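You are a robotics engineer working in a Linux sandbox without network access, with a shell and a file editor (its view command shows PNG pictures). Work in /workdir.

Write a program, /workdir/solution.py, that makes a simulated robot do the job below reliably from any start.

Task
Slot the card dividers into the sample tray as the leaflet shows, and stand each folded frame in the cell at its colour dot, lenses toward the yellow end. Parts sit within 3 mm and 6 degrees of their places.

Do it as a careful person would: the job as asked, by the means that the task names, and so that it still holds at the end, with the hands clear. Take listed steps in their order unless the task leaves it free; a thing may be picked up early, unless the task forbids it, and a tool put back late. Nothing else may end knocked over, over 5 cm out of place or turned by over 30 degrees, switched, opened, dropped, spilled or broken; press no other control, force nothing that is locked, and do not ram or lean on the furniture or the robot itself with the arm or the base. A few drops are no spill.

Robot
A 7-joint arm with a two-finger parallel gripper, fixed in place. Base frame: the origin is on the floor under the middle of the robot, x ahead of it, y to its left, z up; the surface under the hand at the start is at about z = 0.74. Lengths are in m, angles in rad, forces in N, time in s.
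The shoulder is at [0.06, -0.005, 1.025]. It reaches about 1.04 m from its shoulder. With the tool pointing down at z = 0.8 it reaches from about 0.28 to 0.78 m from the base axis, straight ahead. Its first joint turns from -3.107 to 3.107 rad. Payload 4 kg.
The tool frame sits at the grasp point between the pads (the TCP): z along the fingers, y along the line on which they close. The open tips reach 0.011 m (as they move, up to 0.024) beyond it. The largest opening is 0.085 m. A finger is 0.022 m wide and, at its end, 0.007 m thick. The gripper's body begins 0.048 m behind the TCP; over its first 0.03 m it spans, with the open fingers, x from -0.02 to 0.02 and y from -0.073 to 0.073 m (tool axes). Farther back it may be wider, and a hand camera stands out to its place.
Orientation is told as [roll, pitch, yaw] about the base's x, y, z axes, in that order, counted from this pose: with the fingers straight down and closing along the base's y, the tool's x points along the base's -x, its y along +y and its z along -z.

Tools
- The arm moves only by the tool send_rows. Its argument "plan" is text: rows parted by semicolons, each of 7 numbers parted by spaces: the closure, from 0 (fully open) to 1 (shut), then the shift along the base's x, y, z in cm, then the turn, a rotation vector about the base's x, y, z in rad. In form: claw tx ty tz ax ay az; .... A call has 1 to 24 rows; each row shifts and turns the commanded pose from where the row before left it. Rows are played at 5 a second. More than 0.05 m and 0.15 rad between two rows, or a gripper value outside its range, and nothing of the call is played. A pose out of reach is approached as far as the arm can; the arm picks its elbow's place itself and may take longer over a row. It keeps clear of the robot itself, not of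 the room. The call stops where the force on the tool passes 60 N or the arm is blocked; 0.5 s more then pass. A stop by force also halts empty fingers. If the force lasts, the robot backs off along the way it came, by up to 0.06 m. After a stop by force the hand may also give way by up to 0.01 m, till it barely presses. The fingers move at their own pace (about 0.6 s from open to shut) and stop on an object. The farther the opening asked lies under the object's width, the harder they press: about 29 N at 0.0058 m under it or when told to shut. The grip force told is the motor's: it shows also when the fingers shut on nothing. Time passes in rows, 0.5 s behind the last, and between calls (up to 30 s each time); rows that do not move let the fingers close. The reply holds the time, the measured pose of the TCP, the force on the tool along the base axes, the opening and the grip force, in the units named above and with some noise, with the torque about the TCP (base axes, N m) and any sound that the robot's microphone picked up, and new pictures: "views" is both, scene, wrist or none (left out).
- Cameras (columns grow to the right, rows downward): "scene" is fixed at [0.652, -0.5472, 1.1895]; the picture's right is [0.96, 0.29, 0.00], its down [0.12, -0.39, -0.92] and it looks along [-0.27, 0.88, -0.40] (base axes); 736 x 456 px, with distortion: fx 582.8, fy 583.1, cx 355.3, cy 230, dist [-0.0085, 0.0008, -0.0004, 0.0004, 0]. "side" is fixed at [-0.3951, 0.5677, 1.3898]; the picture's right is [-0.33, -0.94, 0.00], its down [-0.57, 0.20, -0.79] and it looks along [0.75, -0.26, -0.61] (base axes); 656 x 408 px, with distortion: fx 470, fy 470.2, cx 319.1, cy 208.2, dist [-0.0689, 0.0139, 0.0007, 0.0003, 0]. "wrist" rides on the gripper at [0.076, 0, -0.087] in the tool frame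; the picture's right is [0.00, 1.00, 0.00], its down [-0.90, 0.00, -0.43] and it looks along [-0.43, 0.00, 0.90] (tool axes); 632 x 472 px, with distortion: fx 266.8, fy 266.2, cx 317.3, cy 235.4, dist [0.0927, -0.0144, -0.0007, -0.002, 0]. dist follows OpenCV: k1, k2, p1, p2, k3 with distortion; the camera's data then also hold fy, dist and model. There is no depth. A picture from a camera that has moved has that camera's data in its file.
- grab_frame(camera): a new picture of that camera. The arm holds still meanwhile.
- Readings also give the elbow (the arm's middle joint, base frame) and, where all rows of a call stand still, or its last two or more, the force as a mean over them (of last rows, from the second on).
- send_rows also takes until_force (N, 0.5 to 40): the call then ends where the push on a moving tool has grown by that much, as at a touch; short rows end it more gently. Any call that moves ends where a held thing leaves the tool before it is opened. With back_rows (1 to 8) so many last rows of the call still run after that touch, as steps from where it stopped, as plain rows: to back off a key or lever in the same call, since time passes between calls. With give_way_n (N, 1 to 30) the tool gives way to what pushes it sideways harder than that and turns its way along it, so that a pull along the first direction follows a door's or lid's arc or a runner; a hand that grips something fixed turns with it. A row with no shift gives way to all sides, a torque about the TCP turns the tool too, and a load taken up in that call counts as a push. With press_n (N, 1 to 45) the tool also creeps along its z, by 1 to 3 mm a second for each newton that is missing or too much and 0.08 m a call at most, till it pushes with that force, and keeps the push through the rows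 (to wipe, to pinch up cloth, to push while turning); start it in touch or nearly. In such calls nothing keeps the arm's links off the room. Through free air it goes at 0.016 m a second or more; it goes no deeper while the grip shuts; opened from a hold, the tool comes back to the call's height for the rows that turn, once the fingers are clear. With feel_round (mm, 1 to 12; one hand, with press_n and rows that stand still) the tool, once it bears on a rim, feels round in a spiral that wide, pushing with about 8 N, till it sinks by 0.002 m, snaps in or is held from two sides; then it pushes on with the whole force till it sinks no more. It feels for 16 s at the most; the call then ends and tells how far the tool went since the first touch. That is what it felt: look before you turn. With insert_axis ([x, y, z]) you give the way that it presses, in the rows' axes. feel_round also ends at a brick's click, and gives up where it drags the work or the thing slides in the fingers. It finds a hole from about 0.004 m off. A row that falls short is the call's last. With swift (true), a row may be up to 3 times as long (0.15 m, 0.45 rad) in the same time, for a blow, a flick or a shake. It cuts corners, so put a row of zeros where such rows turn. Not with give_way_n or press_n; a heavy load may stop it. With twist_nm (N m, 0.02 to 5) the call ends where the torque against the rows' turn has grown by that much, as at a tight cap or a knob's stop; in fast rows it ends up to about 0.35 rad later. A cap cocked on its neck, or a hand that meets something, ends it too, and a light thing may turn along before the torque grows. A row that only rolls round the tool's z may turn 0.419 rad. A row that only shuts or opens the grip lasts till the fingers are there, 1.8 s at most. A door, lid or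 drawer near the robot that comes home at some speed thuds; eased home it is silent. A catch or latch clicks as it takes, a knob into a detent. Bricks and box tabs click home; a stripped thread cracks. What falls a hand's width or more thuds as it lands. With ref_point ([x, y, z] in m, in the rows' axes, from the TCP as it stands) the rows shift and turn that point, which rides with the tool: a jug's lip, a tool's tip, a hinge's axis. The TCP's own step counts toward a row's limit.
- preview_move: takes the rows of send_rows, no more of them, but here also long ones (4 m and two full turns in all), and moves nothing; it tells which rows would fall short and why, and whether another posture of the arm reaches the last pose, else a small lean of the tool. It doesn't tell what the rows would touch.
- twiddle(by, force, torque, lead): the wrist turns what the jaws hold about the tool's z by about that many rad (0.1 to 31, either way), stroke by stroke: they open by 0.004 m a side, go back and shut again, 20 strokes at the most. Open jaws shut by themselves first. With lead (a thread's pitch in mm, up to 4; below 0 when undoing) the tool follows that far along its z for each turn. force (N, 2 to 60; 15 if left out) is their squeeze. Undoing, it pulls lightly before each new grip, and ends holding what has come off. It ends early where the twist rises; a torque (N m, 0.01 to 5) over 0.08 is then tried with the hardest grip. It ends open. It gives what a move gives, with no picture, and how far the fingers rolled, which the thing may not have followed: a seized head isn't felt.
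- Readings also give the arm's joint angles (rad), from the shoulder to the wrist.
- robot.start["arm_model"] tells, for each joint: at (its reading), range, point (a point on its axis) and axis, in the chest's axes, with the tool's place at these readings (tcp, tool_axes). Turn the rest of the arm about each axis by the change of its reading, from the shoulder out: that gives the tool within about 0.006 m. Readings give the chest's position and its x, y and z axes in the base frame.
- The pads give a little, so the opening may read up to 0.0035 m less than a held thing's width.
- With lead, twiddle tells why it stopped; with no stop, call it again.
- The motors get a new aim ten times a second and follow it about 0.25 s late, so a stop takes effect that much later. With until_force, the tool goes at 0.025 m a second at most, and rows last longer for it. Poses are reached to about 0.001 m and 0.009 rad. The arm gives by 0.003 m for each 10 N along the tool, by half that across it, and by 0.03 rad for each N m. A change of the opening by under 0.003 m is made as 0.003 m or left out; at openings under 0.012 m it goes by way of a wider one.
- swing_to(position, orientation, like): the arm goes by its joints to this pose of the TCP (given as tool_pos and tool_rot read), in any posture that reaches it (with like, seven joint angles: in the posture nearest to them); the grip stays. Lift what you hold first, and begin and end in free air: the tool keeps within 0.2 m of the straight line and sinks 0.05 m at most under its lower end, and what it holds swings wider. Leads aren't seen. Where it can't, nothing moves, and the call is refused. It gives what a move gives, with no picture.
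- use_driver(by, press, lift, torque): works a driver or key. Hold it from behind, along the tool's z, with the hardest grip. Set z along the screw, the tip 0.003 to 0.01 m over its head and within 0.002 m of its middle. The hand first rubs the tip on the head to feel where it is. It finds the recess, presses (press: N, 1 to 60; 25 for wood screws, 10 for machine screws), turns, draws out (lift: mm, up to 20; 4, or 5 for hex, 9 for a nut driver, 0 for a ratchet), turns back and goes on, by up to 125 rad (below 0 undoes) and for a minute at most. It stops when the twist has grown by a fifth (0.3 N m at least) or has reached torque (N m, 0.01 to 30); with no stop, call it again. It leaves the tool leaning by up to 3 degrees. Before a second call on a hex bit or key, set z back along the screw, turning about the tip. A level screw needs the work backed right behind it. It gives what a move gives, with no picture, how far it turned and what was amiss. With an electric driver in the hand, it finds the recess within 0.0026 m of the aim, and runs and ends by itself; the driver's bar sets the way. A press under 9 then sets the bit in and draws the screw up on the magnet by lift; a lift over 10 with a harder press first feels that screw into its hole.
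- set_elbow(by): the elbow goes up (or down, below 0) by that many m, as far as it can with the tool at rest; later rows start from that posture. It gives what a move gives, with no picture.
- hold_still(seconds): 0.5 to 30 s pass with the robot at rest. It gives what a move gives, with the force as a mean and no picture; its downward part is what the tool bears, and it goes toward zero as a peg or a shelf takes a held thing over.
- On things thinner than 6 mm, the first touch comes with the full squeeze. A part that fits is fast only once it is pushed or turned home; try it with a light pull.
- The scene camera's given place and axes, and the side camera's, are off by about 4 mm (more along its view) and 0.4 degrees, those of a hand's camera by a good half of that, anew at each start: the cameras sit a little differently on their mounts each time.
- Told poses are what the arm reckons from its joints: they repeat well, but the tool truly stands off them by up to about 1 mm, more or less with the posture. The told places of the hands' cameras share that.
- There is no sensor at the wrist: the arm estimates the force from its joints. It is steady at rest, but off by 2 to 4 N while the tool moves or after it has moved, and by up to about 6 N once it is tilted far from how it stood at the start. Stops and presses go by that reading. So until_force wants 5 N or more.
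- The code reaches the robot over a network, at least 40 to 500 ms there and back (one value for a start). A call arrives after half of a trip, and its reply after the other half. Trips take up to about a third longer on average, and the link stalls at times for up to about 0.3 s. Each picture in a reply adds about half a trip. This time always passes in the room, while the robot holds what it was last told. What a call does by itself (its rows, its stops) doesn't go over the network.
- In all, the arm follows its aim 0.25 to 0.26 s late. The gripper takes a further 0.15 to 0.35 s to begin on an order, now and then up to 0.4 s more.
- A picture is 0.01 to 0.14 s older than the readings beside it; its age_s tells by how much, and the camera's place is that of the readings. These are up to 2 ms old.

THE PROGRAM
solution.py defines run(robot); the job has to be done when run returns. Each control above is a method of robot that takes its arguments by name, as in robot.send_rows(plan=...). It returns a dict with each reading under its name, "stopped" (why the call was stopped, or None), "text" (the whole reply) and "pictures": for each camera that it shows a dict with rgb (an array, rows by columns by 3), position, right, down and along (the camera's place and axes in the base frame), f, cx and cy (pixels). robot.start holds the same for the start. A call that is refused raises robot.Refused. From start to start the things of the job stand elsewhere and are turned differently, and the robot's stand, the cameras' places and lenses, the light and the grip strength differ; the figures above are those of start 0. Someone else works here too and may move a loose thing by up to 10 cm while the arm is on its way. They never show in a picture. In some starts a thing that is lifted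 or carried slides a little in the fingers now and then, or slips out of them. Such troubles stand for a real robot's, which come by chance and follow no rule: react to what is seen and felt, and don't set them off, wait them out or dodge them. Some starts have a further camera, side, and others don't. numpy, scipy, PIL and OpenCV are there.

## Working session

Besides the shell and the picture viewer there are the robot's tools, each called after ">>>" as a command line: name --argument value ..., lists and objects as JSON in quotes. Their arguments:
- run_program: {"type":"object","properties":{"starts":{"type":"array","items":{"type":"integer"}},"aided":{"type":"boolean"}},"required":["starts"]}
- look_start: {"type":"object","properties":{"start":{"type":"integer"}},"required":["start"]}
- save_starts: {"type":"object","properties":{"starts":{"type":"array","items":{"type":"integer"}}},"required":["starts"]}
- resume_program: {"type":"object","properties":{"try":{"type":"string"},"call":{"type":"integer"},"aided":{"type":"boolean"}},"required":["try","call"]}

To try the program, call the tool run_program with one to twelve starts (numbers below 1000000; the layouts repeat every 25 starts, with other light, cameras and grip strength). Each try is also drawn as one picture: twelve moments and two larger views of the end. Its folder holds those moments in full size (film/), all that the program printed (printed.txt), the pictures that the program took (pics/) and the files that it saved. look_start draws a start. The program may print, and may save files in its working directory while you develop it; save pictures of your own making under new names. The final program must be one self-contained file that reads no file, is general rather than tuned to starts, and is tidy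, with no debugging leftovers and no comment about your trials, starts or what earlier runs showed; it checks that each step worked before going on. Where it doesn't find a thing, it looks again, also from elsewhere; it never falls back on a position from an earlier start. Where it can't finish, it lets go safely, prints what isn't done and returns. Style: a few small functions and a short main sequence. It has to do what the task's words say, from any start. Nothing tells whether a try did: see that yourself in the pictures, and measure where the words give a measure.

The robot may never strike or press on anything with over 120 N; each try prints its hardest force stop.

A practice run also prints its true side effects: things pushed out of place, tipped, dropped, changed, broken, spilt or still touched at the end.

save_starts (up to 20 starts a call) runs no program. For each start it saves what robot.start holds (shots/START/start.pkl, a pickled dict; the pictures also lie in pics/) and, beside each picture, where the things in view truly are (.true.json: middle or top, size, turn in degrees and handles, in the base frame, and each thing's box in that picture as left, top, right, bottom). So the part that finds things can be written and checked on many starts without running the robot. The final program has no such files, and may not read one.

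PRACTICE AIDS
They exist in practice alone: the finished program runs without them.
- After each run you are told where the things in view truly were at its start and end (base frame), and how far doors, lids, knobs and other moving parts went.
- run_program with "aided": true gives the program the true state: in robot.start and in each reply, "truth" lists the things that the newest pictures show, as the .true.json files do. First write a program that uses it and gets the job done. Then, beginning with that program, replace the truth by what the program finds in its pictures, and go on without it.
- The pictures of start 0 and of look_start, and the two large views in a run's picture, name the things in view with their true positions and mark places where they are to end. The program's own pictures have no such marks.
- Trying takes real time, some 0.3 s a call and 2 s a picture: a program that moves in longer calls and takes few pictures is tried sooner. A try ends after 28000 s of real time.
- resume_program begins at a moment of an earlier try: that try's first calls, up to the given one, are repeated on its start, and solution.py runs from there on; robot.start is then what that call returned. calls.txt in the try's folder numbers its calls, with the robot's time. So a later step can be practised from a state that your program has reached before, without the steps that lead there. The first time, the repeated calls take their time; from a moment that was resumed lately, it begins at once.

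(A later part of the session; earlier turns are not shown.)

```bash
cd /workdir && cat src/a_geometry.py src/e_arm.py src/g_cards.py
```

```text
"""Slots the card dividers into the sample tray and stands each frame in the cell at its dot.

Things are found by fitting shape models to the wrist camera's pictures. Poses are 4 x 4
matrices in the base frame. The "hand" frame is the tool frame with z up: the fingers close
along its y, and the camera sits on its -x side.
"""
from collections import namedtuple
from contextlib import suppress
from itertools import compress, product

import cv2
import numpy as np
from numpy.linalg import inv, norm
from scipy.optimize import linear_sum_assignment
from scipy.spatial import cKDTree
from scipy.spatial.transform import Rotation

MM = 0.001
TABLE = 0.74


class Trouble(Exception):
    """A step did not work."""


# ---------------------------------------------------------------- poses

def pose(x=0.0, y=0.0, z=0.0, yaw=0.0, pitch=0.0, roll=0.0):
    T = np.eye(4)
    T[:3, :3] = Rotation.from_euler("xyz", [roll, pitch, yaw]).as_matrix()
    T[:3, 3] = x, y, z
    return T


def step_pose(step):
    """The pose for a shift and a rotation vector."""
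    T = np.eye(4)
    T[:3, :3] = Rotation.from_rotvec(step[3:]).as_matrix()
    T[:3, 3] = step[:3]
    return T


def pose_step(T):
    return np.r_[T[:3, 3], Rotation.from_matrix(T[:3, :3]).as_rotvec()]


def apply(T, points):
    return points @ T[:3, :3].T + T[:3, 3]


def unit(v):
    return v / (norm(v, axis=-1, keepdims=True) + 1e-12)


def wrap(angle):
    return (angle + np.pi) % (2 * np.pi) - np.pi


def yaw_of(T):
    return np.arctan2(T[1, 0], T[0, 0])


def raised(T, by):
    return pose(z=by) @ T


def slid(T, to):
    """A pose shifted and turned over the bench to meet another; it keeps its height and its tilt."""
    return pose(*to[:2, 3], T[2, 3], yaw_of(to @ inv(T))) @ pose(*-T[:3, 3]) @ T


def upright(T):
    return T[2, 2] > 0.65


FLIPS = pose(), pose(yaw=np.pi)
CROSSWISE = np.pi / 2, -np.pi / 2
MOUNT = pose(-0.0757, 0, 0.0864, pitch=-0.4454) @ pose(yaw=np.pi / 2, roll=np.pi)



# ---------------------------------------------------------------- the arm

SHOULDER = np.array([0.06, 0.0, 1.025])
WRIST = np.array([0, 0, 0.3095])    # the wrist's centre in the hand frame
NEAREST, REACH = 0.28, 0.72         # from the shoulder to the wrist
STROKE = 85.1 * MM
CRUISE, SURVEY_HEIGHT = TABLE + 0.12, TABLE + 0.34
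SAFE_RADIUS = 0.62                  # from the shoulder's axis; the leaflet stands beyond it
LEFTMOST = np.radians(90)           # the robot's mast comes near the elbow beyond this azimuth
ROUGH = np.array([1.2, 1.2, 1.2, 12, 12, 12]) * MM
FINE = np.array([0.7, 0.7, 1.2, 12, 12, 12]) * MM


def polar(T, near=0.0):
    """A hand pose as azimuth, radius, height, the wrist's turn (within half a turn of near), pitch and roll."""
    x, y, z = T[:3, 3] - [*SHOULDER[:2], 0]
    roll, pitch, yaw = Rotation.from_matrix(T[:3, :3]).as_euler("xyz")
    wrist = apply(T, WRIST) - SHOULDER
    azimuth = np.arctan2(y, x)
    middle = near + wrap(np.arctan2(wrist[1], wrist[0]) - azimuth)
    return np.array([azimuth, np.hypot(x, y), z, middle + wrap(yaw - azimuth + np.pi - middle), pitch, roll])


def from_polar(azimuth, radius, z, turn, pitch=0.0, roll=0.0):
    x, y = SHOULDER[:2] + radius * np.array([np.cos(azimuth), np.sin(azimuth)])
    return pose(x, y, z, azimuth + turn - np.pi, pitch, roll)


def stretch(T):
    return norm(apply(T, WRIST) - SHOULDER)


def effort(T):
    """How awkward a hand pose is: too far or too near, or near the end of the wrist's turn."""
    return 100 * max(0, stretch(T) - REACH, NEAREST - stretch(T)) + (polar(T)[3] / np.pi) ** 6


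def leaned(T, depth=0.0):
    """The hand pose, leaned outward about a point that deep under the TCP just far enough to be in reach."""
    pivot = apply(T, np.array([0, 0, -depth]))
    axis = unit(np.cross(pivot - SHOULDER, [0, 0, 1]))
    for angle in np.radians(range(45)):
        lean = pose(*pivot) @ step_pose(np.r_[0, 0, 0, axis * angle]) @ pose(*-pivot) @ T
        if stretch(lean) <= REACH:
            break
    return lean


class Arm:
    """Moves the hand; keeps the commanded pose, the newest readings, and where it took and last held a thing."""

    def __init__(self, robot):
        self.robot, self.readings = robot, robot.start
        self.aim, self.claw, self.mount = self.hand, 0.0, MOUNT
        self.taken_at = self.held_at = None

    @property
    def hand(self):
        roll, pitch, yaw = self.readings["tool_rot"]
        return pose(*self.readings["tool_pos"], yaw, pitch, roll)

    @property
    def width(self):
        return self.readings["grip_width"]

    @property
    def stance(self):
        """The commanded pose in polar form; the last joint tells which way round the wrist has gone."""
        return polar(self.aim, np.clip(self.readings["joint angles"][6], -1, 1))

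    def play(self, poses, **options):
        """Plays one row for each pose; tells whether the last one was reached."""
        for first in range(0, len(poses), 24):
            rows = []
            for T in poses[first:first + 24]:
                turn = Rotation.from_matrix(T[:3, :3] @ self.aim[:3, :3].T).as_rotvec()
                rows.append(" ".join(f"{v:.5f}" for v in (self.claw, *100 * (T - self.aim)[:3, 3], *turn)))
                self.aim = T
            self.readings = self.robot.send_rows(plan="; ".join(rows), **options)
            short = self.readings["stopped"] or (abs(pose_step(inv(self.aim) @ self.hand)) > 8 * ROUGH).any()
            if short:
                self.aim = self.hand
            if self.taken_at is not None:
                self.held_at = self.hand
                if self.width < 1 * MM or "left the tool" in str(short):
                    self.taken_at = None
                    raise Trouble("it slipped out of the fingers")
            if short:
                return False
        return True

    def line(self, *stops, step=0.03, **options):
        """Moves straight from pose to pose."""
        poses = [self.aim]
        for T in stops:
            start, whole = poses[-1], pose_step(inv(poses[-1]) @ T)
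            count = int(max(norm(whole[:3]) / step, norm(whole[3:]) / 0.12)) + 1
            poses += [start @ step_pose(whole * (k + 1) / count) for k in range(count)]
        return self.play(poses[1:], **options)

    def feel(self, *stops):
        """Moves gently from pose to pose, and stops at a touch."""
        return self.line(*stops, step=4 * MM, until_force=7)

    def touch(self, T, early=2 * MM):
        """Moves gently to a pose where the fingers, or what they hold, may bear on something, at most that early."""
        if self.feel(pose(*4 * MM * unit((self.aim - T)[:3, 3])) @ T):
            self.line(T)
        elif norm((T - self.hand)[:3, 3]) < early:
            self.line(T, step=4 * MM, until_force=14)
        else:
            raise Trouble("something was in the way")

    def lift(self, by):
        self.line(leaned(raised(self.aim, by)))

    def arc(self, *stops):
        """Moves round the shoulder through poses in polar form, so the wrist turns the way that its joint allows."""
        poses, start = [], self.stance
        for end in map(np.array, stops):
            change = abs(end - start)
            length = norm([change[0] * max(start[1], end[1]), change[1], change[2]])
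            count = int(max(length / 0.04, (change[0] + change[3:].sum()) / 0.14)) + 1
            poses += [from_polar(*p) for p in np.linspace(start, end, count + 1)[1:]]
            start = end
        if not self.play(poses):
            raise Trouble("the arm did not get there")

    def travel(self, T):
        """Goes to a pose over the things on the bench, and on the near side of the leaflet."""
        start = self.stance
        end = polar(T, np.clip(start[3], -0.1, 0.1))
        z, radius, way = max(start[2], end[2]), min(start[1], end[1], SAFE_RADIUS), []
        if norm((T - self.aim)[:3, 3]) > 0.13 or norm((end - start)[3:]) > 0.6:
            way = [(p[0], radius, max(z, CRUISE), np.clip(p[3], -3, 3), 0, 0) for p in (start, end)]
            z = CRUISE
        up, down = (polar(leaned(raised(P, max(0, z - p[2]))), p[3]) for P, p in ((self.aim, start), (T, end)))
        self.arc(up, *way, down, polar(leaned(T), end[3]))

    def trim(self, T, tolerance=ROUGH):
        """Moves to a pose in free air, and takes out what the arm is off by."""
        self.line(T)
        for _ in range(6):
            off = pose_step(inv(T) @ self.hand)
            if (abs(off) > 8 * ROUGH).any():
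                raise Trouble("the arm did not get there")
            if (abs(off) < tolerance).all():
                return
            self.line(self.aim @ step_pose(-0.7 * off))

    def unwind(self):
        """Swings by the joints, high over the bench, into the posture with the elbow up, if there is a way there."""
        self.lift(SURVEY_HEIGHT - self.aim[2, 3])
        azimuth = min(polar(self.hand)[0], LEFTMOST - 0.3)
        T, posture = from_polar(azimuth, 0.5, SURVEY_HEIGHT, np.pi / 2), [azimuth, 0.5, 0, 1.3, 0, 1.3, np.pi / 2]
        with suppress(self.robot.Refused):
            self.readings = self.robot.swing_to(position=T[:3, 3].tolist(), orientation=[0, 0, yaw_of(T)], like=posture)
        self.aim = self.hand

    def open_to(self, width):
        self.claw, self.taken_at = 1 - width / STROKE, None
        self.play([self.aim])

    def grip(self, thinnest, thickest):
        """Shuts the fingers, and checks that what they hold is as thick as it should be."""
        before = self.width
        self.open_to(0)
        if not thinnest < self.width < thickest:
            self.open_to(before)
            raise Trouble("the fingers missed it")
        self.taken_at = self.held_at = self.aim

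    def release(self, by=5 * MM):
        """Opens the fingers a little, and draws them out."""
        self.open_to(self.width + by)
        self.line(leaned(self.aim @ pose(z=0.045)))

    def back_off(self):
        """Puts a held thing back where it came from, takes the hand up, and rights an arm that has wound itself up."""
        with suppress(Trouble):
            if self.taken_at is not None:
                self.travel(raised(self.taken_at, 0.05))
                self.feel(self.taken_at)
                self.release()
        self.lift(max(0.02, CRUISE - self.aim[2, 3]))
        joints = self.readings["joint angles"]
        if self.taken_at is None and (joints[5] < 0 or abs(joints[2]) > 1.4 or abs(joints[6]) > 3):
            with suppress(Trouble):
                self.travel(from_polar(self.stance[0], 0.5, SURVEY_HEIGHT, np.clip(self.stance[3], -2, 2)))
            self.unwind()

    def look(self):
        return View(self.robot.grab_frame(camera="wrist")["pictures"]["wrist"], self.mount, self.width)


# ---------------------------------------------------------------- the dividers

IN_SLOT = np.array([3, 2, 0.3, 3, 2, 8]) * MM
IN_FINGERS = np.array([0.05, 2, 0.5, 5, 5, 10]) * MM
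UNSEATED = np.array([2, 1, 10, 30, 60, 5]) * MM
# A card's way into its seat, leg by leg (mm): its shift along, the heights of the end under the camera and of the
# far end, and that one's shift aside. A long card's near end goes in and to the wall; the far end feels for its slot.
WAYS_IN = {SHORT_CARD: [[(0, 32, 32, 0)], [(0, 0.5, 0.5, 0)]],
           LONG_CARD: [[(2, 21, 31, 0)], [(2, 10, 20, 0)], [(-2, 10, 20, 0)],
                       [(-2, 10, 14.5 - k / 2, 2.5 * side) for k, side in enumerate((0, 1, 1, 0, -1, -1, 0))]
                       + [(-2, 8, 8, 0)]]}


class Divider:
    """A card that goes from its holder into one of the tray's seats (its ways round in the same slots)."""

    def __init__(self, bench, name, card, holder, seats):
        self.bench, self.arm, self.name = bench, bench.arm, name
        self.card, self.half, self.holder, self.seats = card, card.half, holder, seats
        self.seat, self.held, self.stray = seats[0], None, None

    def grip(self, pitch=0.0, tips=11.5 * MM):
        """The hand in the card's frame, where the camera looks straight down on the card's end."""
        return pose(87 * MM - self.half, 0, tips + 11 * MM * np.sin(pitch), pitch=pitch) @ pose(z=TIP)

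    def choose(self, places):
        """The easiest of the places to take the card at, with a grip that also suits a seat."""
        tray = self.bench.locate("tray")
        options = product(places, np.radians(range(0, 26, 2)), self.seats)
        T, pitch, self.seat = min(options, key=lambda o: effort(raised(o[0] @ self.grip(o[1]), 0.02))
                                  + effort(tray @ o[2] @ self.grip(o[1])) + 3 * o[1])
        return T, self.grip(pitch)

    def pinch(self, T, grip):
        """Takes the standing card by its faces."""
        self.arm.trim(leaned(T @ grip, TIP))
        self.arm.grip(1 * MM, 4 * MM)
        self.held = inv(self.arm.hand) @ T

    def take(self):
        """Takes the next card from the holder."""
        bench, arm, left = self.bench, self.arm, self.bench.cards[self.holder]
        holder = bench.locate(self.holder)
        T, grip = self.choose([holder @ left[0][1] @ flip for flip in FLIPS])
        arm.open_to(20 * MM)
        bench.visit(self.holder, raised(inv(holder) @ T @ grip, 0.07))
        T = bench.poses[self.holder] @ inv(holder) @ T
        arm.trim(leaned(raised(T @ grip, 0.025)))
        found = fit([arm.look()], self.card, T, bench.scene(self.holder)[:1], IN_SLOT, (5, 3, 2))
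        if found.share > 0.43:
            self.pinch(slid(T, found.pose), grip)
        else:
            self.stray = Stray(bench, self.card, T)
        left.pop(0)

    def recover(self):
        """Gets the fallen card back into the fingers, top edge up."""
        for _ in range(5):
            move = self.stray.next_move(self.stray.find())
            if isinstance(move, Push):
                self.stray.shift(move)
                continue
            T, pinch, by_foot = move
            self.held = self.stray.take(T, pinch)
            self.arm.lift(0.06)
            if not by_foot:
                return self.regrip()
            self.turn_over()
        raise Trouble("the fallen card could not be picked up")

    def turn_over(self):
        """Lays a card that is held by its foot across the tray, where its top edge can be reached."""
        arm, tray = self.arm, self.bench.locate("tray")
        places = [tray @ pose(self.seat[0, 3] + 15 * MM, 0, 0.05, yaw, roll=-yaw / 2) for yaw in CROSSWISE]
        T = min(places, key=lambda T: effort(T @ inv(self.held)) + stretch(T @ inv(self.held)))
        arm.travel(T @ inv(self.held))
        arm.feel(raised(arm.aim, -0.033))
        arm.release()
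        self.stray.near, self.held = T, None

    def regrip(self):
        """Stands the held card on the long holder, and moves the loosened fingers along it to the usual grip."""
        bench, arm = self.bench, self.arm
        holder = bench.locate("long holder")
        T, grip = self.choose([holder @ pose(z=HOLDER_TOP) @ flip for flip in FLIPS])
        bench.visit("long holder", raised(inv(holder) @ T @ inv(self.held), 0.05), (self.card, self.held))
        T = bench.poses["long holder"] @ inv(holder) @ T
        arm.trim(raised(T @ inv(self.held), 0.025))
        arm.feel(raised(arm.aim, -0.035))
        arm.open_to(13 * MM)
        arm.line(T @ grip, step=0.01)
        self.pinch(T, grip)

    def in_hand(self, view, held, reaches):
        """Measures how the card sits in the fingers: by its sides, then by where its top edge ends."""
        T = fit([view], self.card, view.hand @ held, self.bench.scene("tray"), IN_FINGERS, reaches).pose
        along = np.arange(14, -14, -0.1) * MM
        top = np.array([[x - self.half, 0, CARD_HEIGHT] for x in along])
        colours = sample(view.rgb, view.project(apply(T, top))[None])[0]
        change = norm(colours[8:] - colours[:-8], axis=1)
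        first = np.argmax(change > 25)
        return inv(view.hand) @ T @ pose(along[4 + first + change[first:first + 10].argmax()] if first else 0)

    def over_seat(self, stop):
        """The card's pose at a stop on its way in."""
        along, near, far, aside = np.array(stop) * MM
        end = pose(along - self.half, 0, near, aside / 2 / self.half, (near - far) / 2 / self.half)
        return self.bench.poses["tray"] @ self.seat @ end @ pose(self.half)

    def insert(self):
        """Lines the held card up with its seat, lowers it in and lets go."""
        bench, arm, card, seat, held, way = self.bench, self.arm, self.card, self.seat, self.held, WAYS_IN[self.card]
        view = bench.visit("tray", pose(0, -0.7 * seat[1, 3]) @ seat @ pose(0.035, 0, 0.06) @ inv(held), (card, held))
        for reaches in ((14, 8, 4, 2), (3, 2)):
            held = self.in_hand(view, held, reaches)
            over = leaned(self.over_seat(way[0][0]) @ inv(held), -held[2, 3])
            if len(reaches) > 2:
                arm.line(over)
                view = arm.look()
                if not bench.measure("tray", view, [(card, view.hand @ held)]):
                    raise Trouble("the tray did not show where it was")
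        arm.trim(over, np.array([0.35, 0.65, 1.2, 12, 6, 5]) * MM)
        for before, leg in zip(way, way[1:]):
            arm.feel(*[self.over_seat(stop) @ inv(self.over_seat(before[-1])) @ arm.aim for stop in leg])
        arm.open_to(13 * MM)
        arm.lift(0.05)

    def move(self):
        if self.held is not None:
            self.stray, self.held = Stray(self.bench, self.card, self.arm.held_at @ self.held), None
        if self.stray is None:
            self.take()
        if self.stray is not None:
            self.recover()
        self.arm.lift(0.05)
        self.insert()

    def is_home(self):
        """Looks at the seat from its side, for a card with both ends down."""
        bench, seat = self.bench, self.seat
        view = bench.visit("tray", bench.easiest("tray", [seat @ pose(z=0.1, yaw=yaw) for yaw in CROSSWISE]))
        home = bench.poses["tray"] @ seat
        guesses = [pose(z=(a + b) / 2, pitch=(a - b) / 2 / self.half) for a in (0, 15 * MM) for b in (0, 15 * MM)]
        found = best(fit([view], self.card, home @ T, bench.scene("tray"), UNSEATED, (6, 4, 2)) for T in guesses)
        ends = apply(inv(home) @ found.pose, np.array([[-1, 0, 0], [1, 0, 0]]) * self.half)
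        if found.share < 0.55 or found.count < 40 or abs(ends[:, 2]).max() > 3.5 * MM:
            return False
        bench.cards["tray"].append((self.card, seat))
        return True


def dividers(bench):
    """The long dividers go in first, and the short ones across them."""
    return [Divider(bench, f"long divider {n + 1}", LONG_CARD, "long holder", [pose(0, y, FLOOR, np.pi)])
            for n, y in enumerate((RAIL, -RAIL))] + [
            Divider(bench, f"short divider {n + 1}", SHORT_CARD, "short holder",
                    [pose((n - 2) * PITCH, 0, FLOOR, yaw) for yaw in CROSSWISE]) for n in range(5)]
```

```bash
cd /workdir && cat src/f_bench.py src/f_room.py src/h_frames.py
```

```text
# ---------------------------------------------------------------- where things are

NUDGES = [pose(x * MM, y * MM) for x, y in ((0, 0), (0, 12), (0, -12), (12, 0), (-12, 0))]

# Where a frame may land off the bench: on what, how far along that, and at what height standing and lying.
PERCHES = [("short holder", 0, HOLDER_TOP, HOLDER_TOP)] + [
    ("tray", x * PITCH, FLOOR, FLOOR + CARD_HEIGHT) for x in (2, 0, -2)]


class Bench:
    """Keeps the things' poses and the cards in them, and looks for a thing that is not where it was."""

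    def __init__(self, arm):
        self.arm, self.poses, self.headings, self.views, self.dots = arm, {}, {}, [], []
        self.searches = dict.fromkeys(SHAPES, 0)
        self.cards = {"tray": [], "long holder": [(LONG_CARD, pose(0, y, FLOOR)) for y in LONG_SLOTS],
                      "short holder": [(SHORT_CARD, pose(0, y, FLOOR)) for y in SHORT_SLOTS]}

    def scene(self, name):
        """A tray or holder with its cards."""
        T = self.locate(name)
        return [(SHAPES[name], T)] + [(card, T @ place) for card, place in self.cards[name]]

    def obstacles(self, views):
        """All that is known to stand on the bench; the tray and the holders are measured anew where they show."""
        for name in self.cards:
            (shape, T), *cards = self.scene(name)
            found = best(fit(views, shape, T @ nudge, cards) for nudge in NUDGES)
            if found.share > 0.6 and found.count > 100:
                self.poses[name] = slid(T, found.pose)
        return [(GUIDES, self.locate("tray"))] + [part for name in self.cards for part in self.scene(name)] + [
            (BULK if name in FRAMES else SHAPES[name], T) for name, T in self.poses.items() if name not in self.cards]

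    def survey(self, attempt):
        """Pictures of the whole bench from above the leaflet, from another side at each attempt."""
        arm, self.views = self.arm, []
        radius, turn = ((0.55, np.pi / 2), (0.6, -np.pi / 2), (0.55, 2.3))[attempt % 3]
        first, last = -0.7 - 0.6 * attempt, LEFTMOST
        if "tray" in self.poses:
            first, last = np.minimum(polar(self.poses["tray"])[0] + np.array([-1.25, 0.95]), LEFTMOST)
        arm.travel(from_polar(min(polar(arm.aim)[0], LEFTMOST), radius, SURVEY_HEIGHT, turn))
        for azimuth in np.linspace(first, last, int((last - first) / 0.33) + 2):
            arm.arc((azimuth, radius, SURVEY_HEIGHT, turn, 0, 0))
            self.views.append(arm.look())

    def take_stock(self):
        """Spots the things whose poses are not known; a holder looks alike both ways round, and keeps its heading."""
        for name, T in spot(self.views).items():
            if "holder" in name and T[:3, 0] @ self.headings.setdefault(name, T[:3, 0]) < 0:
                T = T @ pose(yaw=np.pi)
            self.poses.setdefault(name, T)

    def locate(self, name):
        """A thing's pose; where it is not known, the whole bench is searched."""
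        for attempt in range(3):
            if name not in self.poses and self.searches[name] < 6:
                self.searches[name] += 1
                self.survey(attempt)
                self.take_stock()
                if name in FRAMES and name not in self.poses:
                    self.seek_on_top(name)
        if name not in self.poses:
            raise Trouble(f"the {name}{' frame' * (name in FRAMES)} was not found")
        return self.poses[name]

    def other_frames(self, colour):
        return [T for name, T in self.poses.items() if name in FRAMES and name != colour]

    def seek_on_top(self, colour):
        """Looks for a frame that has fallen on the short holder, into a cell or on the dividers."""
        for name, x, floor, top in PERCHES:
            view = self.visit(name, self.easiest(name, [pose(x) @ flip @ pose(0.03, 0, 0.17) for flip in FLIPS]))
            guesses, most = [(pose(x, 0, floor, -np.pi / 2), STANDING_ANYWHERE)], 0
            for guess, spread in guesses + [(pose(x, 0, top) @ rest, LYING_ANYWHERE) for rest in FALLEN]:
                T = self.poses[name] @ guess
                found = fit_frame(view, FRAMES[colour], T, self.scene(name), spread, 4000)
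                if found.share > max(0.45, most) and found.count > 120 and apart(found.pose, self.other_frames(colour)):
                    self.poses[colour], most = slid(T, found.pose), found.share
            if most:
                return

    def measure(self, name, view, others=()):
        """Fits a thing near its last pose; tells whether it is there, and else forgets that pose."""
        T = self.poses[name]
        if name in FRAMES:
            scene = [part for other in self.cards if other in self.poses for part in self.scene(other)]
            found = fit_frame(view, FRAMES[name], T, scene, leeway(T))
            if found.share < 0.42:
                T = T @ TOPPLED if upright(T) else other_face(T)
                found = fit_frame(view, FRAMES[name], T, scene, LYING)
        else:
            scene = [*self.scene(name)[1:], *others]
            found = best([fit([view], SHAPES[name], T, scene), fit([view], SHAPES[name], T, scene, reaches=(3, 2, 2))])
        there = found.share > 0.42 and found.count > 30 and (name in FRAMES or found.ends > 0.3)
        if there:
            self.poses[name] = slid(T, found.pose)
        else:
            del self.poses[name]
        return there

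    def visit(self, name, stance, held=None):
        """Takes the hand to a pose given in the tray's or a holder's frame, and measures that from there."""
        for _ in range(3):
            self.arm.travel(self.locate(name) @ stance)
            view = self.arm.look()
            if self.measure(name, view, [(held[0], view.hand @ held[1])] if held else []):
                return view
        raise Trouble(f"the {name} did not show where it was")

    def easiest(self, name, stances):
        return min(stances, key=lambda stance: effort(self.locate(name) @ stance))

    def get_ready(self):
        """Finds the tray, the camera's true mount and the colours of the dots."""
        arm, views = self.arm, []
        arm.unwind()
        self.poses.clear()
        azimuth, radius = polar(self.locate("tray"))[:2]
        for turn in (1.7, 0, -1.7):
            arm.travel(from_polar(azimuth, min(radius, SAFE_RADIUS), TABLE + 0.2, turn))
            views.append(arm.look())
        mount, tray = calibrate(views, self.poses["tray"])
        if min(fit([view], TRAY, tray, reaches=(2,)).share for view in views) < 0.6:
            raise Trouble("the pictures of the tray do not agree")
        for view in self.views:
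            view.camera = view.hand @ mount
        arm.mount, self.poses = mount, {"tray": slid(self.poses["tray"], tray)}
        self.take_stock()
        stances = [pose(*TRAY.dots.mean(0), yaw) @ pose(0.05, 0, 0.11) for yaw in CROSSWISE]
        self.dots = read_dots(self.visit("tray", self.easiest("tray", stances)), self.poses["tray"])


# ---------------------------------------------------------------- room for the fingers and for a sliding card

# The tip and the back of a finger, with its links and the gripper's body behind it.
WEDGE = MM * np.array([(x * wide, out, up) for x in np.linspace(-1, 1, 9) for wide, out, up in [(11, 0, 0)] + [
    (11 if up < 35 else 19 if up < 90 else 45, np.clip(2.5 + 0.55 * up, 7, 54), up) for up in range(0, 150, 3)]])


def clearance(points, scene):
    """How near points come to the bench or to a thing on it."""
    gap = points[:, 2].min() - TABLE
    for shape, T in scene:
        own = apply(inv(T), points)
        gap = min(gap, *(np.maximum(low - own, own - high).max(1).min() for low, high, _ in shape.boxes))
    return gap


def has_room(hand, opening, scene):
    """Whether the hand is clear of everything."""
    finger = WEDGE + [0, opening / 2, -tip_depth(opening)]
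    return all(clearance(apply(hand, finger * [1, side, 1]), scene) > MM for side in (1, -1))


def heights(points, scene):
    """The height of the topmost thing at each point."""
    top = np.full(points.shape[:-1], TABLE)
    for shape, T in scene:
        own = apply(inv(T), points)[..., :2]
        for low, high, _ in shape.boxes:
            top = np.maximum(top, (T[2, 3] + high[2]) * ((own > low[:2]) & (own < high[:2])).all(-1))
    return top


def level(T):
    return pose(*T[:3, 3], yaw_of(T))


def slide(card, stops, scene):
    """The poses of a lying card as it slides from stop to stop and off things, or none where it runs into one."""
    along = np.arange(2 * MM - card.half, card.half - 2 * MM, 1.8 * MM)
    face, slopes = np.stack(np.meshgrid(along, [-12 * MM, 0, 12 * MM], 0), -1), np.linspace(-0.4, 0.4, 161)
    places, poses, underside = [level(stops[0])], [], np.inf
    for T in stops[1:]:
        start, whole = places[-1], pose_step(inv(places[-1]) @ level(T))
        count = int((norm(whole[:2]) + card.half * abs(whole[5])) / (4 * MM)) + 1
        places += [start @ step_pose(whole * (k + 1) / count) for k in range(count)]
    for T, top in zip(places, heights(np.array([apply(T, face) for T in places]), scene).max(1)[..., 0]):
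        if (top > underside + 2.5 * MM).any():
            return None
        middles = (top - slopes[:, None] * along).max(1)
        z, slope = middles.min(), slopes[middles.argmin()]
        underside = z + slope * along
        poses.append(pose(*T[:2, 3], z + MM, yaw_of(T), -np.arctan(slope)))
    return poses


# ---------------------------------------------------------------- the frames

LOOSE = np.array([5, 3, 3, 200, 100, 120]) * MM
IN_CELL = np.array([6, 6, 0.5, 2, 2, 100]) * MM
HOVER = 33 * MM         # a frame is set down from this height
SKEW = np.radians(-2)   # of the fingers on a frame, between its bridge and its slanting outer temple

# The hand in a frame's axes, the opening to come with, and how the frame rests when it is set down.
Grip = namedtuple("Grip", "pose opening rest")


def bridge_grip(T, target):
    """For a standing frame: one finger before the bridge and one behind the temples, as upright as reach allows."""
    def hand(flip, pitch, roll):
        return MIDDLE @ pose(yaw=SKEW, roll=roll) @ pose(yaw=flip, pitch=pitch) @ pose(z=TIP - 9 * MM)

    options = [(flip, pitch, roll) for flip in (0, np.pi) for pitch in np.radians(range(-28, 29, 2))
               for roll in np.radians(range(-24, 25, 3))]
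    return Grip(hand(*min(options, key=lambda o: effort(T @ hand(*o)) + 2.5 * o[1] ** 2 + 5 * o[2] ** 2
                          + min(1.5, effort(raised(target, HOVER) @ hand(*o[:2], 0))))), 33 * MM, STANDING)


def lens_grip(T):
    """For a fallen frame: along a lens, with the hand leaning so that it can set the frame upright."""
    x, y, z, yaw, pitch = (-35.3, 1.8, 19, -98, 66) if lenses_up(T) else (-34.6, -7, 20.5, 90, 74)
    tips = pose(x * MM, y * MM, z * MM, np.radians(yaw), np.radians(pitch))
    return Grip(tips @ pose(11 * MM, 0, 18.3 * MM), 63 * MM, STANDING)


def fallen_grip(T):
    """The lens grip, or where that is out of reach, a grip on what lies on top, to bring the frame nearer."""
    if stretch(T @ lens_grip(T).pose @ pose(z=0.03)) < REACH:
        return lens_grip(T)
    if lenses_up(T):
        grip = Grip(pose(-34.6 * MM, 4 * MM, 21.3 * MM, roll=np.pi / 2) @ pose(z=20 * MM), 53 * MM, FACE_UP)
    else:
        grip = Grip(MIDDLE @ pose(roll=-np.pi / 2) @ pose(z=TIP - 3 * MM), 16 * MM, FACE_DOWN)
    hand = min((T @ grip.pose @ flip for flip in FLIPS), key=effort)
    return grip._replace(pose=inv(T) @ leaned(hand, TIP - 8 * MM))


def staging_place(holder, held, rest):
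    """Where on the short holder a held frame is easy to set down, and then to take by a lens if it still lies."""
    def cost(T):
        next_reach = 0 if upright(T) else max(stretch(T @ lens_grip(T).pose), REACH - 0.04)
        return effort(raised(T @ inv(held), 0.045)) + abs(polar(T @ inv(held))[3]) + 100 * next_reach

    aside = pose(0, 26 * MM * held[2, 1], HOLDER_TOP)       # keeps a level hand over the edge
    return min((holder @ pose(yaw=k * np.pi / 60) @ aside @ rest for k in range(120)), key=cost)


class Frame:
    """A frame that goes into the cell at its dot, with its lenses toward the yellow end."""

    def __init__(self, bench, colour, index):
        self.bench, self.arm, self.colour, self.name = bench, bench.arm, colour, f"{colour} frame"
        self.cell = pose((index - 2.5) * PITCH - 8.3 * MM, 0, FLOOR, -np.pi / 2)
        self.off = None

    def pinch(self, T, grip, lift):
        """Comes down on the frame along the fingers and takes it; gives its pose in the hand."""
        arm, hand = self.arm, leaned(T @ grip.pose, TIP)
        over = leaned(hand @ pose(z=0.03), TIP)
        arm.open_to(grip.opening)
        arm.travel(over)
        arm.trim(over, FINE)
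        arm.touch(hand @ inv(over) @ arm.aim)
        arm.grip(grip.opening - 15 * MM, grip.opening - 2 * MM)
        held = inv(arm.hand) @ T
        arm.lift(lift)
        return held

    def in_hand(self, view, held, scene):
        """Measures how the frame sits in the fingers, which may have set it square to them."""
        found = fit_frame(view, FRAMES[self.colour], view.hand @ held, scene, LOOSE)
        return inv(view.hand) @ found.pose if found.share > 0.4 else held

    def take(self, target):
        """Takes the frame from where it stands or lies; gives its pose in the hand, and the grip."""
        bench, arm = self.bench, self.arm
        for _ in range(3):
            T = bench.locate(self.colour)
            grip = bridge_grip(T, target) if upright(T) else fallen_grip(T)
            arm.travel(min((raised(T @ grip.pose @ pose(0.03, y), 0.06) for y in (0.055, -0.055)), key=stretch))
            if bench.measure(self.colour, arm.look()) and bench.poses[self.colour][2, :3] @ T[2, :3] > 0.9:
                held = self.pinch(bench.poses[self.colour], grip, 0.06)
                return self.in_hand(arm.look(), held, ()), grip
        raise Trouble("it did not show where it was")

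    def set_down(self, T, held, height=HOVER):
        """Lowers the held frame from a height until it rests, and lets go; landing on one end, it is pushed level."""
        self.arm.trim(leaned(raised(T @ inv(held), height), -held[2, 3]), FINE)
        self.arm.touch(raised(self.arm.aim, -height - 1 * MM), 20 * MM)
        self.arm.release(4 * MM)
        self.bench.poses[self.colour] = T

    def stand_up(self, T, held):
        """Lowers a frame that is held by a lens until the fingertips are down, and draws them out level."""
        arm = self.arm
        arm.trim(leaned(raised(T @ inv(held), HOVER), -held[2, 3]), FINE)
        under_tips = apply(arm.hand, pads(arm.width).points)[:, 2].min() - T[2, 3]
        arm.touch(raised(arm.aim, -min(HOVER + 0.5 * MM, under_tips)), 5 * MM)
        arm.open_to(arm.width + 7 * MM)
        arm.line(raised(arm.aim @ pose(z=0.03), -0.03 * arm.aim[2, 2]), step=0.01)
        arm.line(leaned(arm.aim @ pose(z=0.015)))
        self.bench.poses[self.colour] = T

    def carry(self, held):
        """Carries the held frame into its cell."""
        bench = self.bench
        view = bench.visit("tray", raised(self.cell @ inv(held), 0.045))
        self.set_down(bench.poses["tray"] @ self.cell, self.in_hand(view, held, bench.scene("tray")))

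    def stage(self, held, rest):
        """Sets the held frame on the empty short holder, to take it afresh."""
        bench, arm, holder = self.bench, self.arm, self.bench.locate("short holder")
        if bench.cards["short holder"] or any(on_holder(T, holder) for T in bench.other_frames(self.colour)):
            raise Trouble("there is no free place to set it down")
        T = staging_place(holder, held, rest)
        arm.travel(raised(T @ inv(held), 0.045))
        lower = self.stand_up if abs(held[1, 0]) > 0.5 else self.set_down
        lower(T, self.in_hand(arm.look(), held, bench.scene("short holder")))

    def move(self):
        target = self.bench.locate("tray") @ self.cell
        if self.off is not None:
            grip = bridge_grip(target, target)._replace(opening=29 * MM)
            back = pose(0, max(0, 1.3 * MM - self.off[1, 3]))      # keeps the front finger off the divider
            return self.set_down(target, self.pinch(target @ back @ self.off, grip, 5 * MM), 5 * MM)
        for _ in range(4):
            held, grip = self.take(target)
            square = upright(held) and abs(held[1, 2]) < 0.14
            if square and stretch(raised(target @ inv(held), HOVER)) < REACH + 15 * MM:
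                return self.carry(held)
            self.stage(held, grip.rest)
        return None

    def is_home(self):
        """Looks into the cell; keeps how far off the frame is, if it stands there."""
        bench, self.off = self.bench, None
        stances = [self.cell @ MIDDLE @ pose(yaw=yaw) @ pose(0.025, 0, 0.075) for yaw in CROSSWISE]
        view = bench.visit("tray", bench.easiest("tray", stances))
        target = bench.poses["tray"] @ self.cell
        found = fit_frame(view, FRAMES[self.colour], target, bench.scene("tray"), IN_CELL)
        if found.share < 0.45:
            return False
        bench.poses[self.colour] = slid(target, found.pose)
        self.off = inv(target) @ bench.poses[self.colour]
        return norm(self.off[:2, 3]) < 1.8 * MM and abs(yaw_of(self.off)) < np.radians(3)
```

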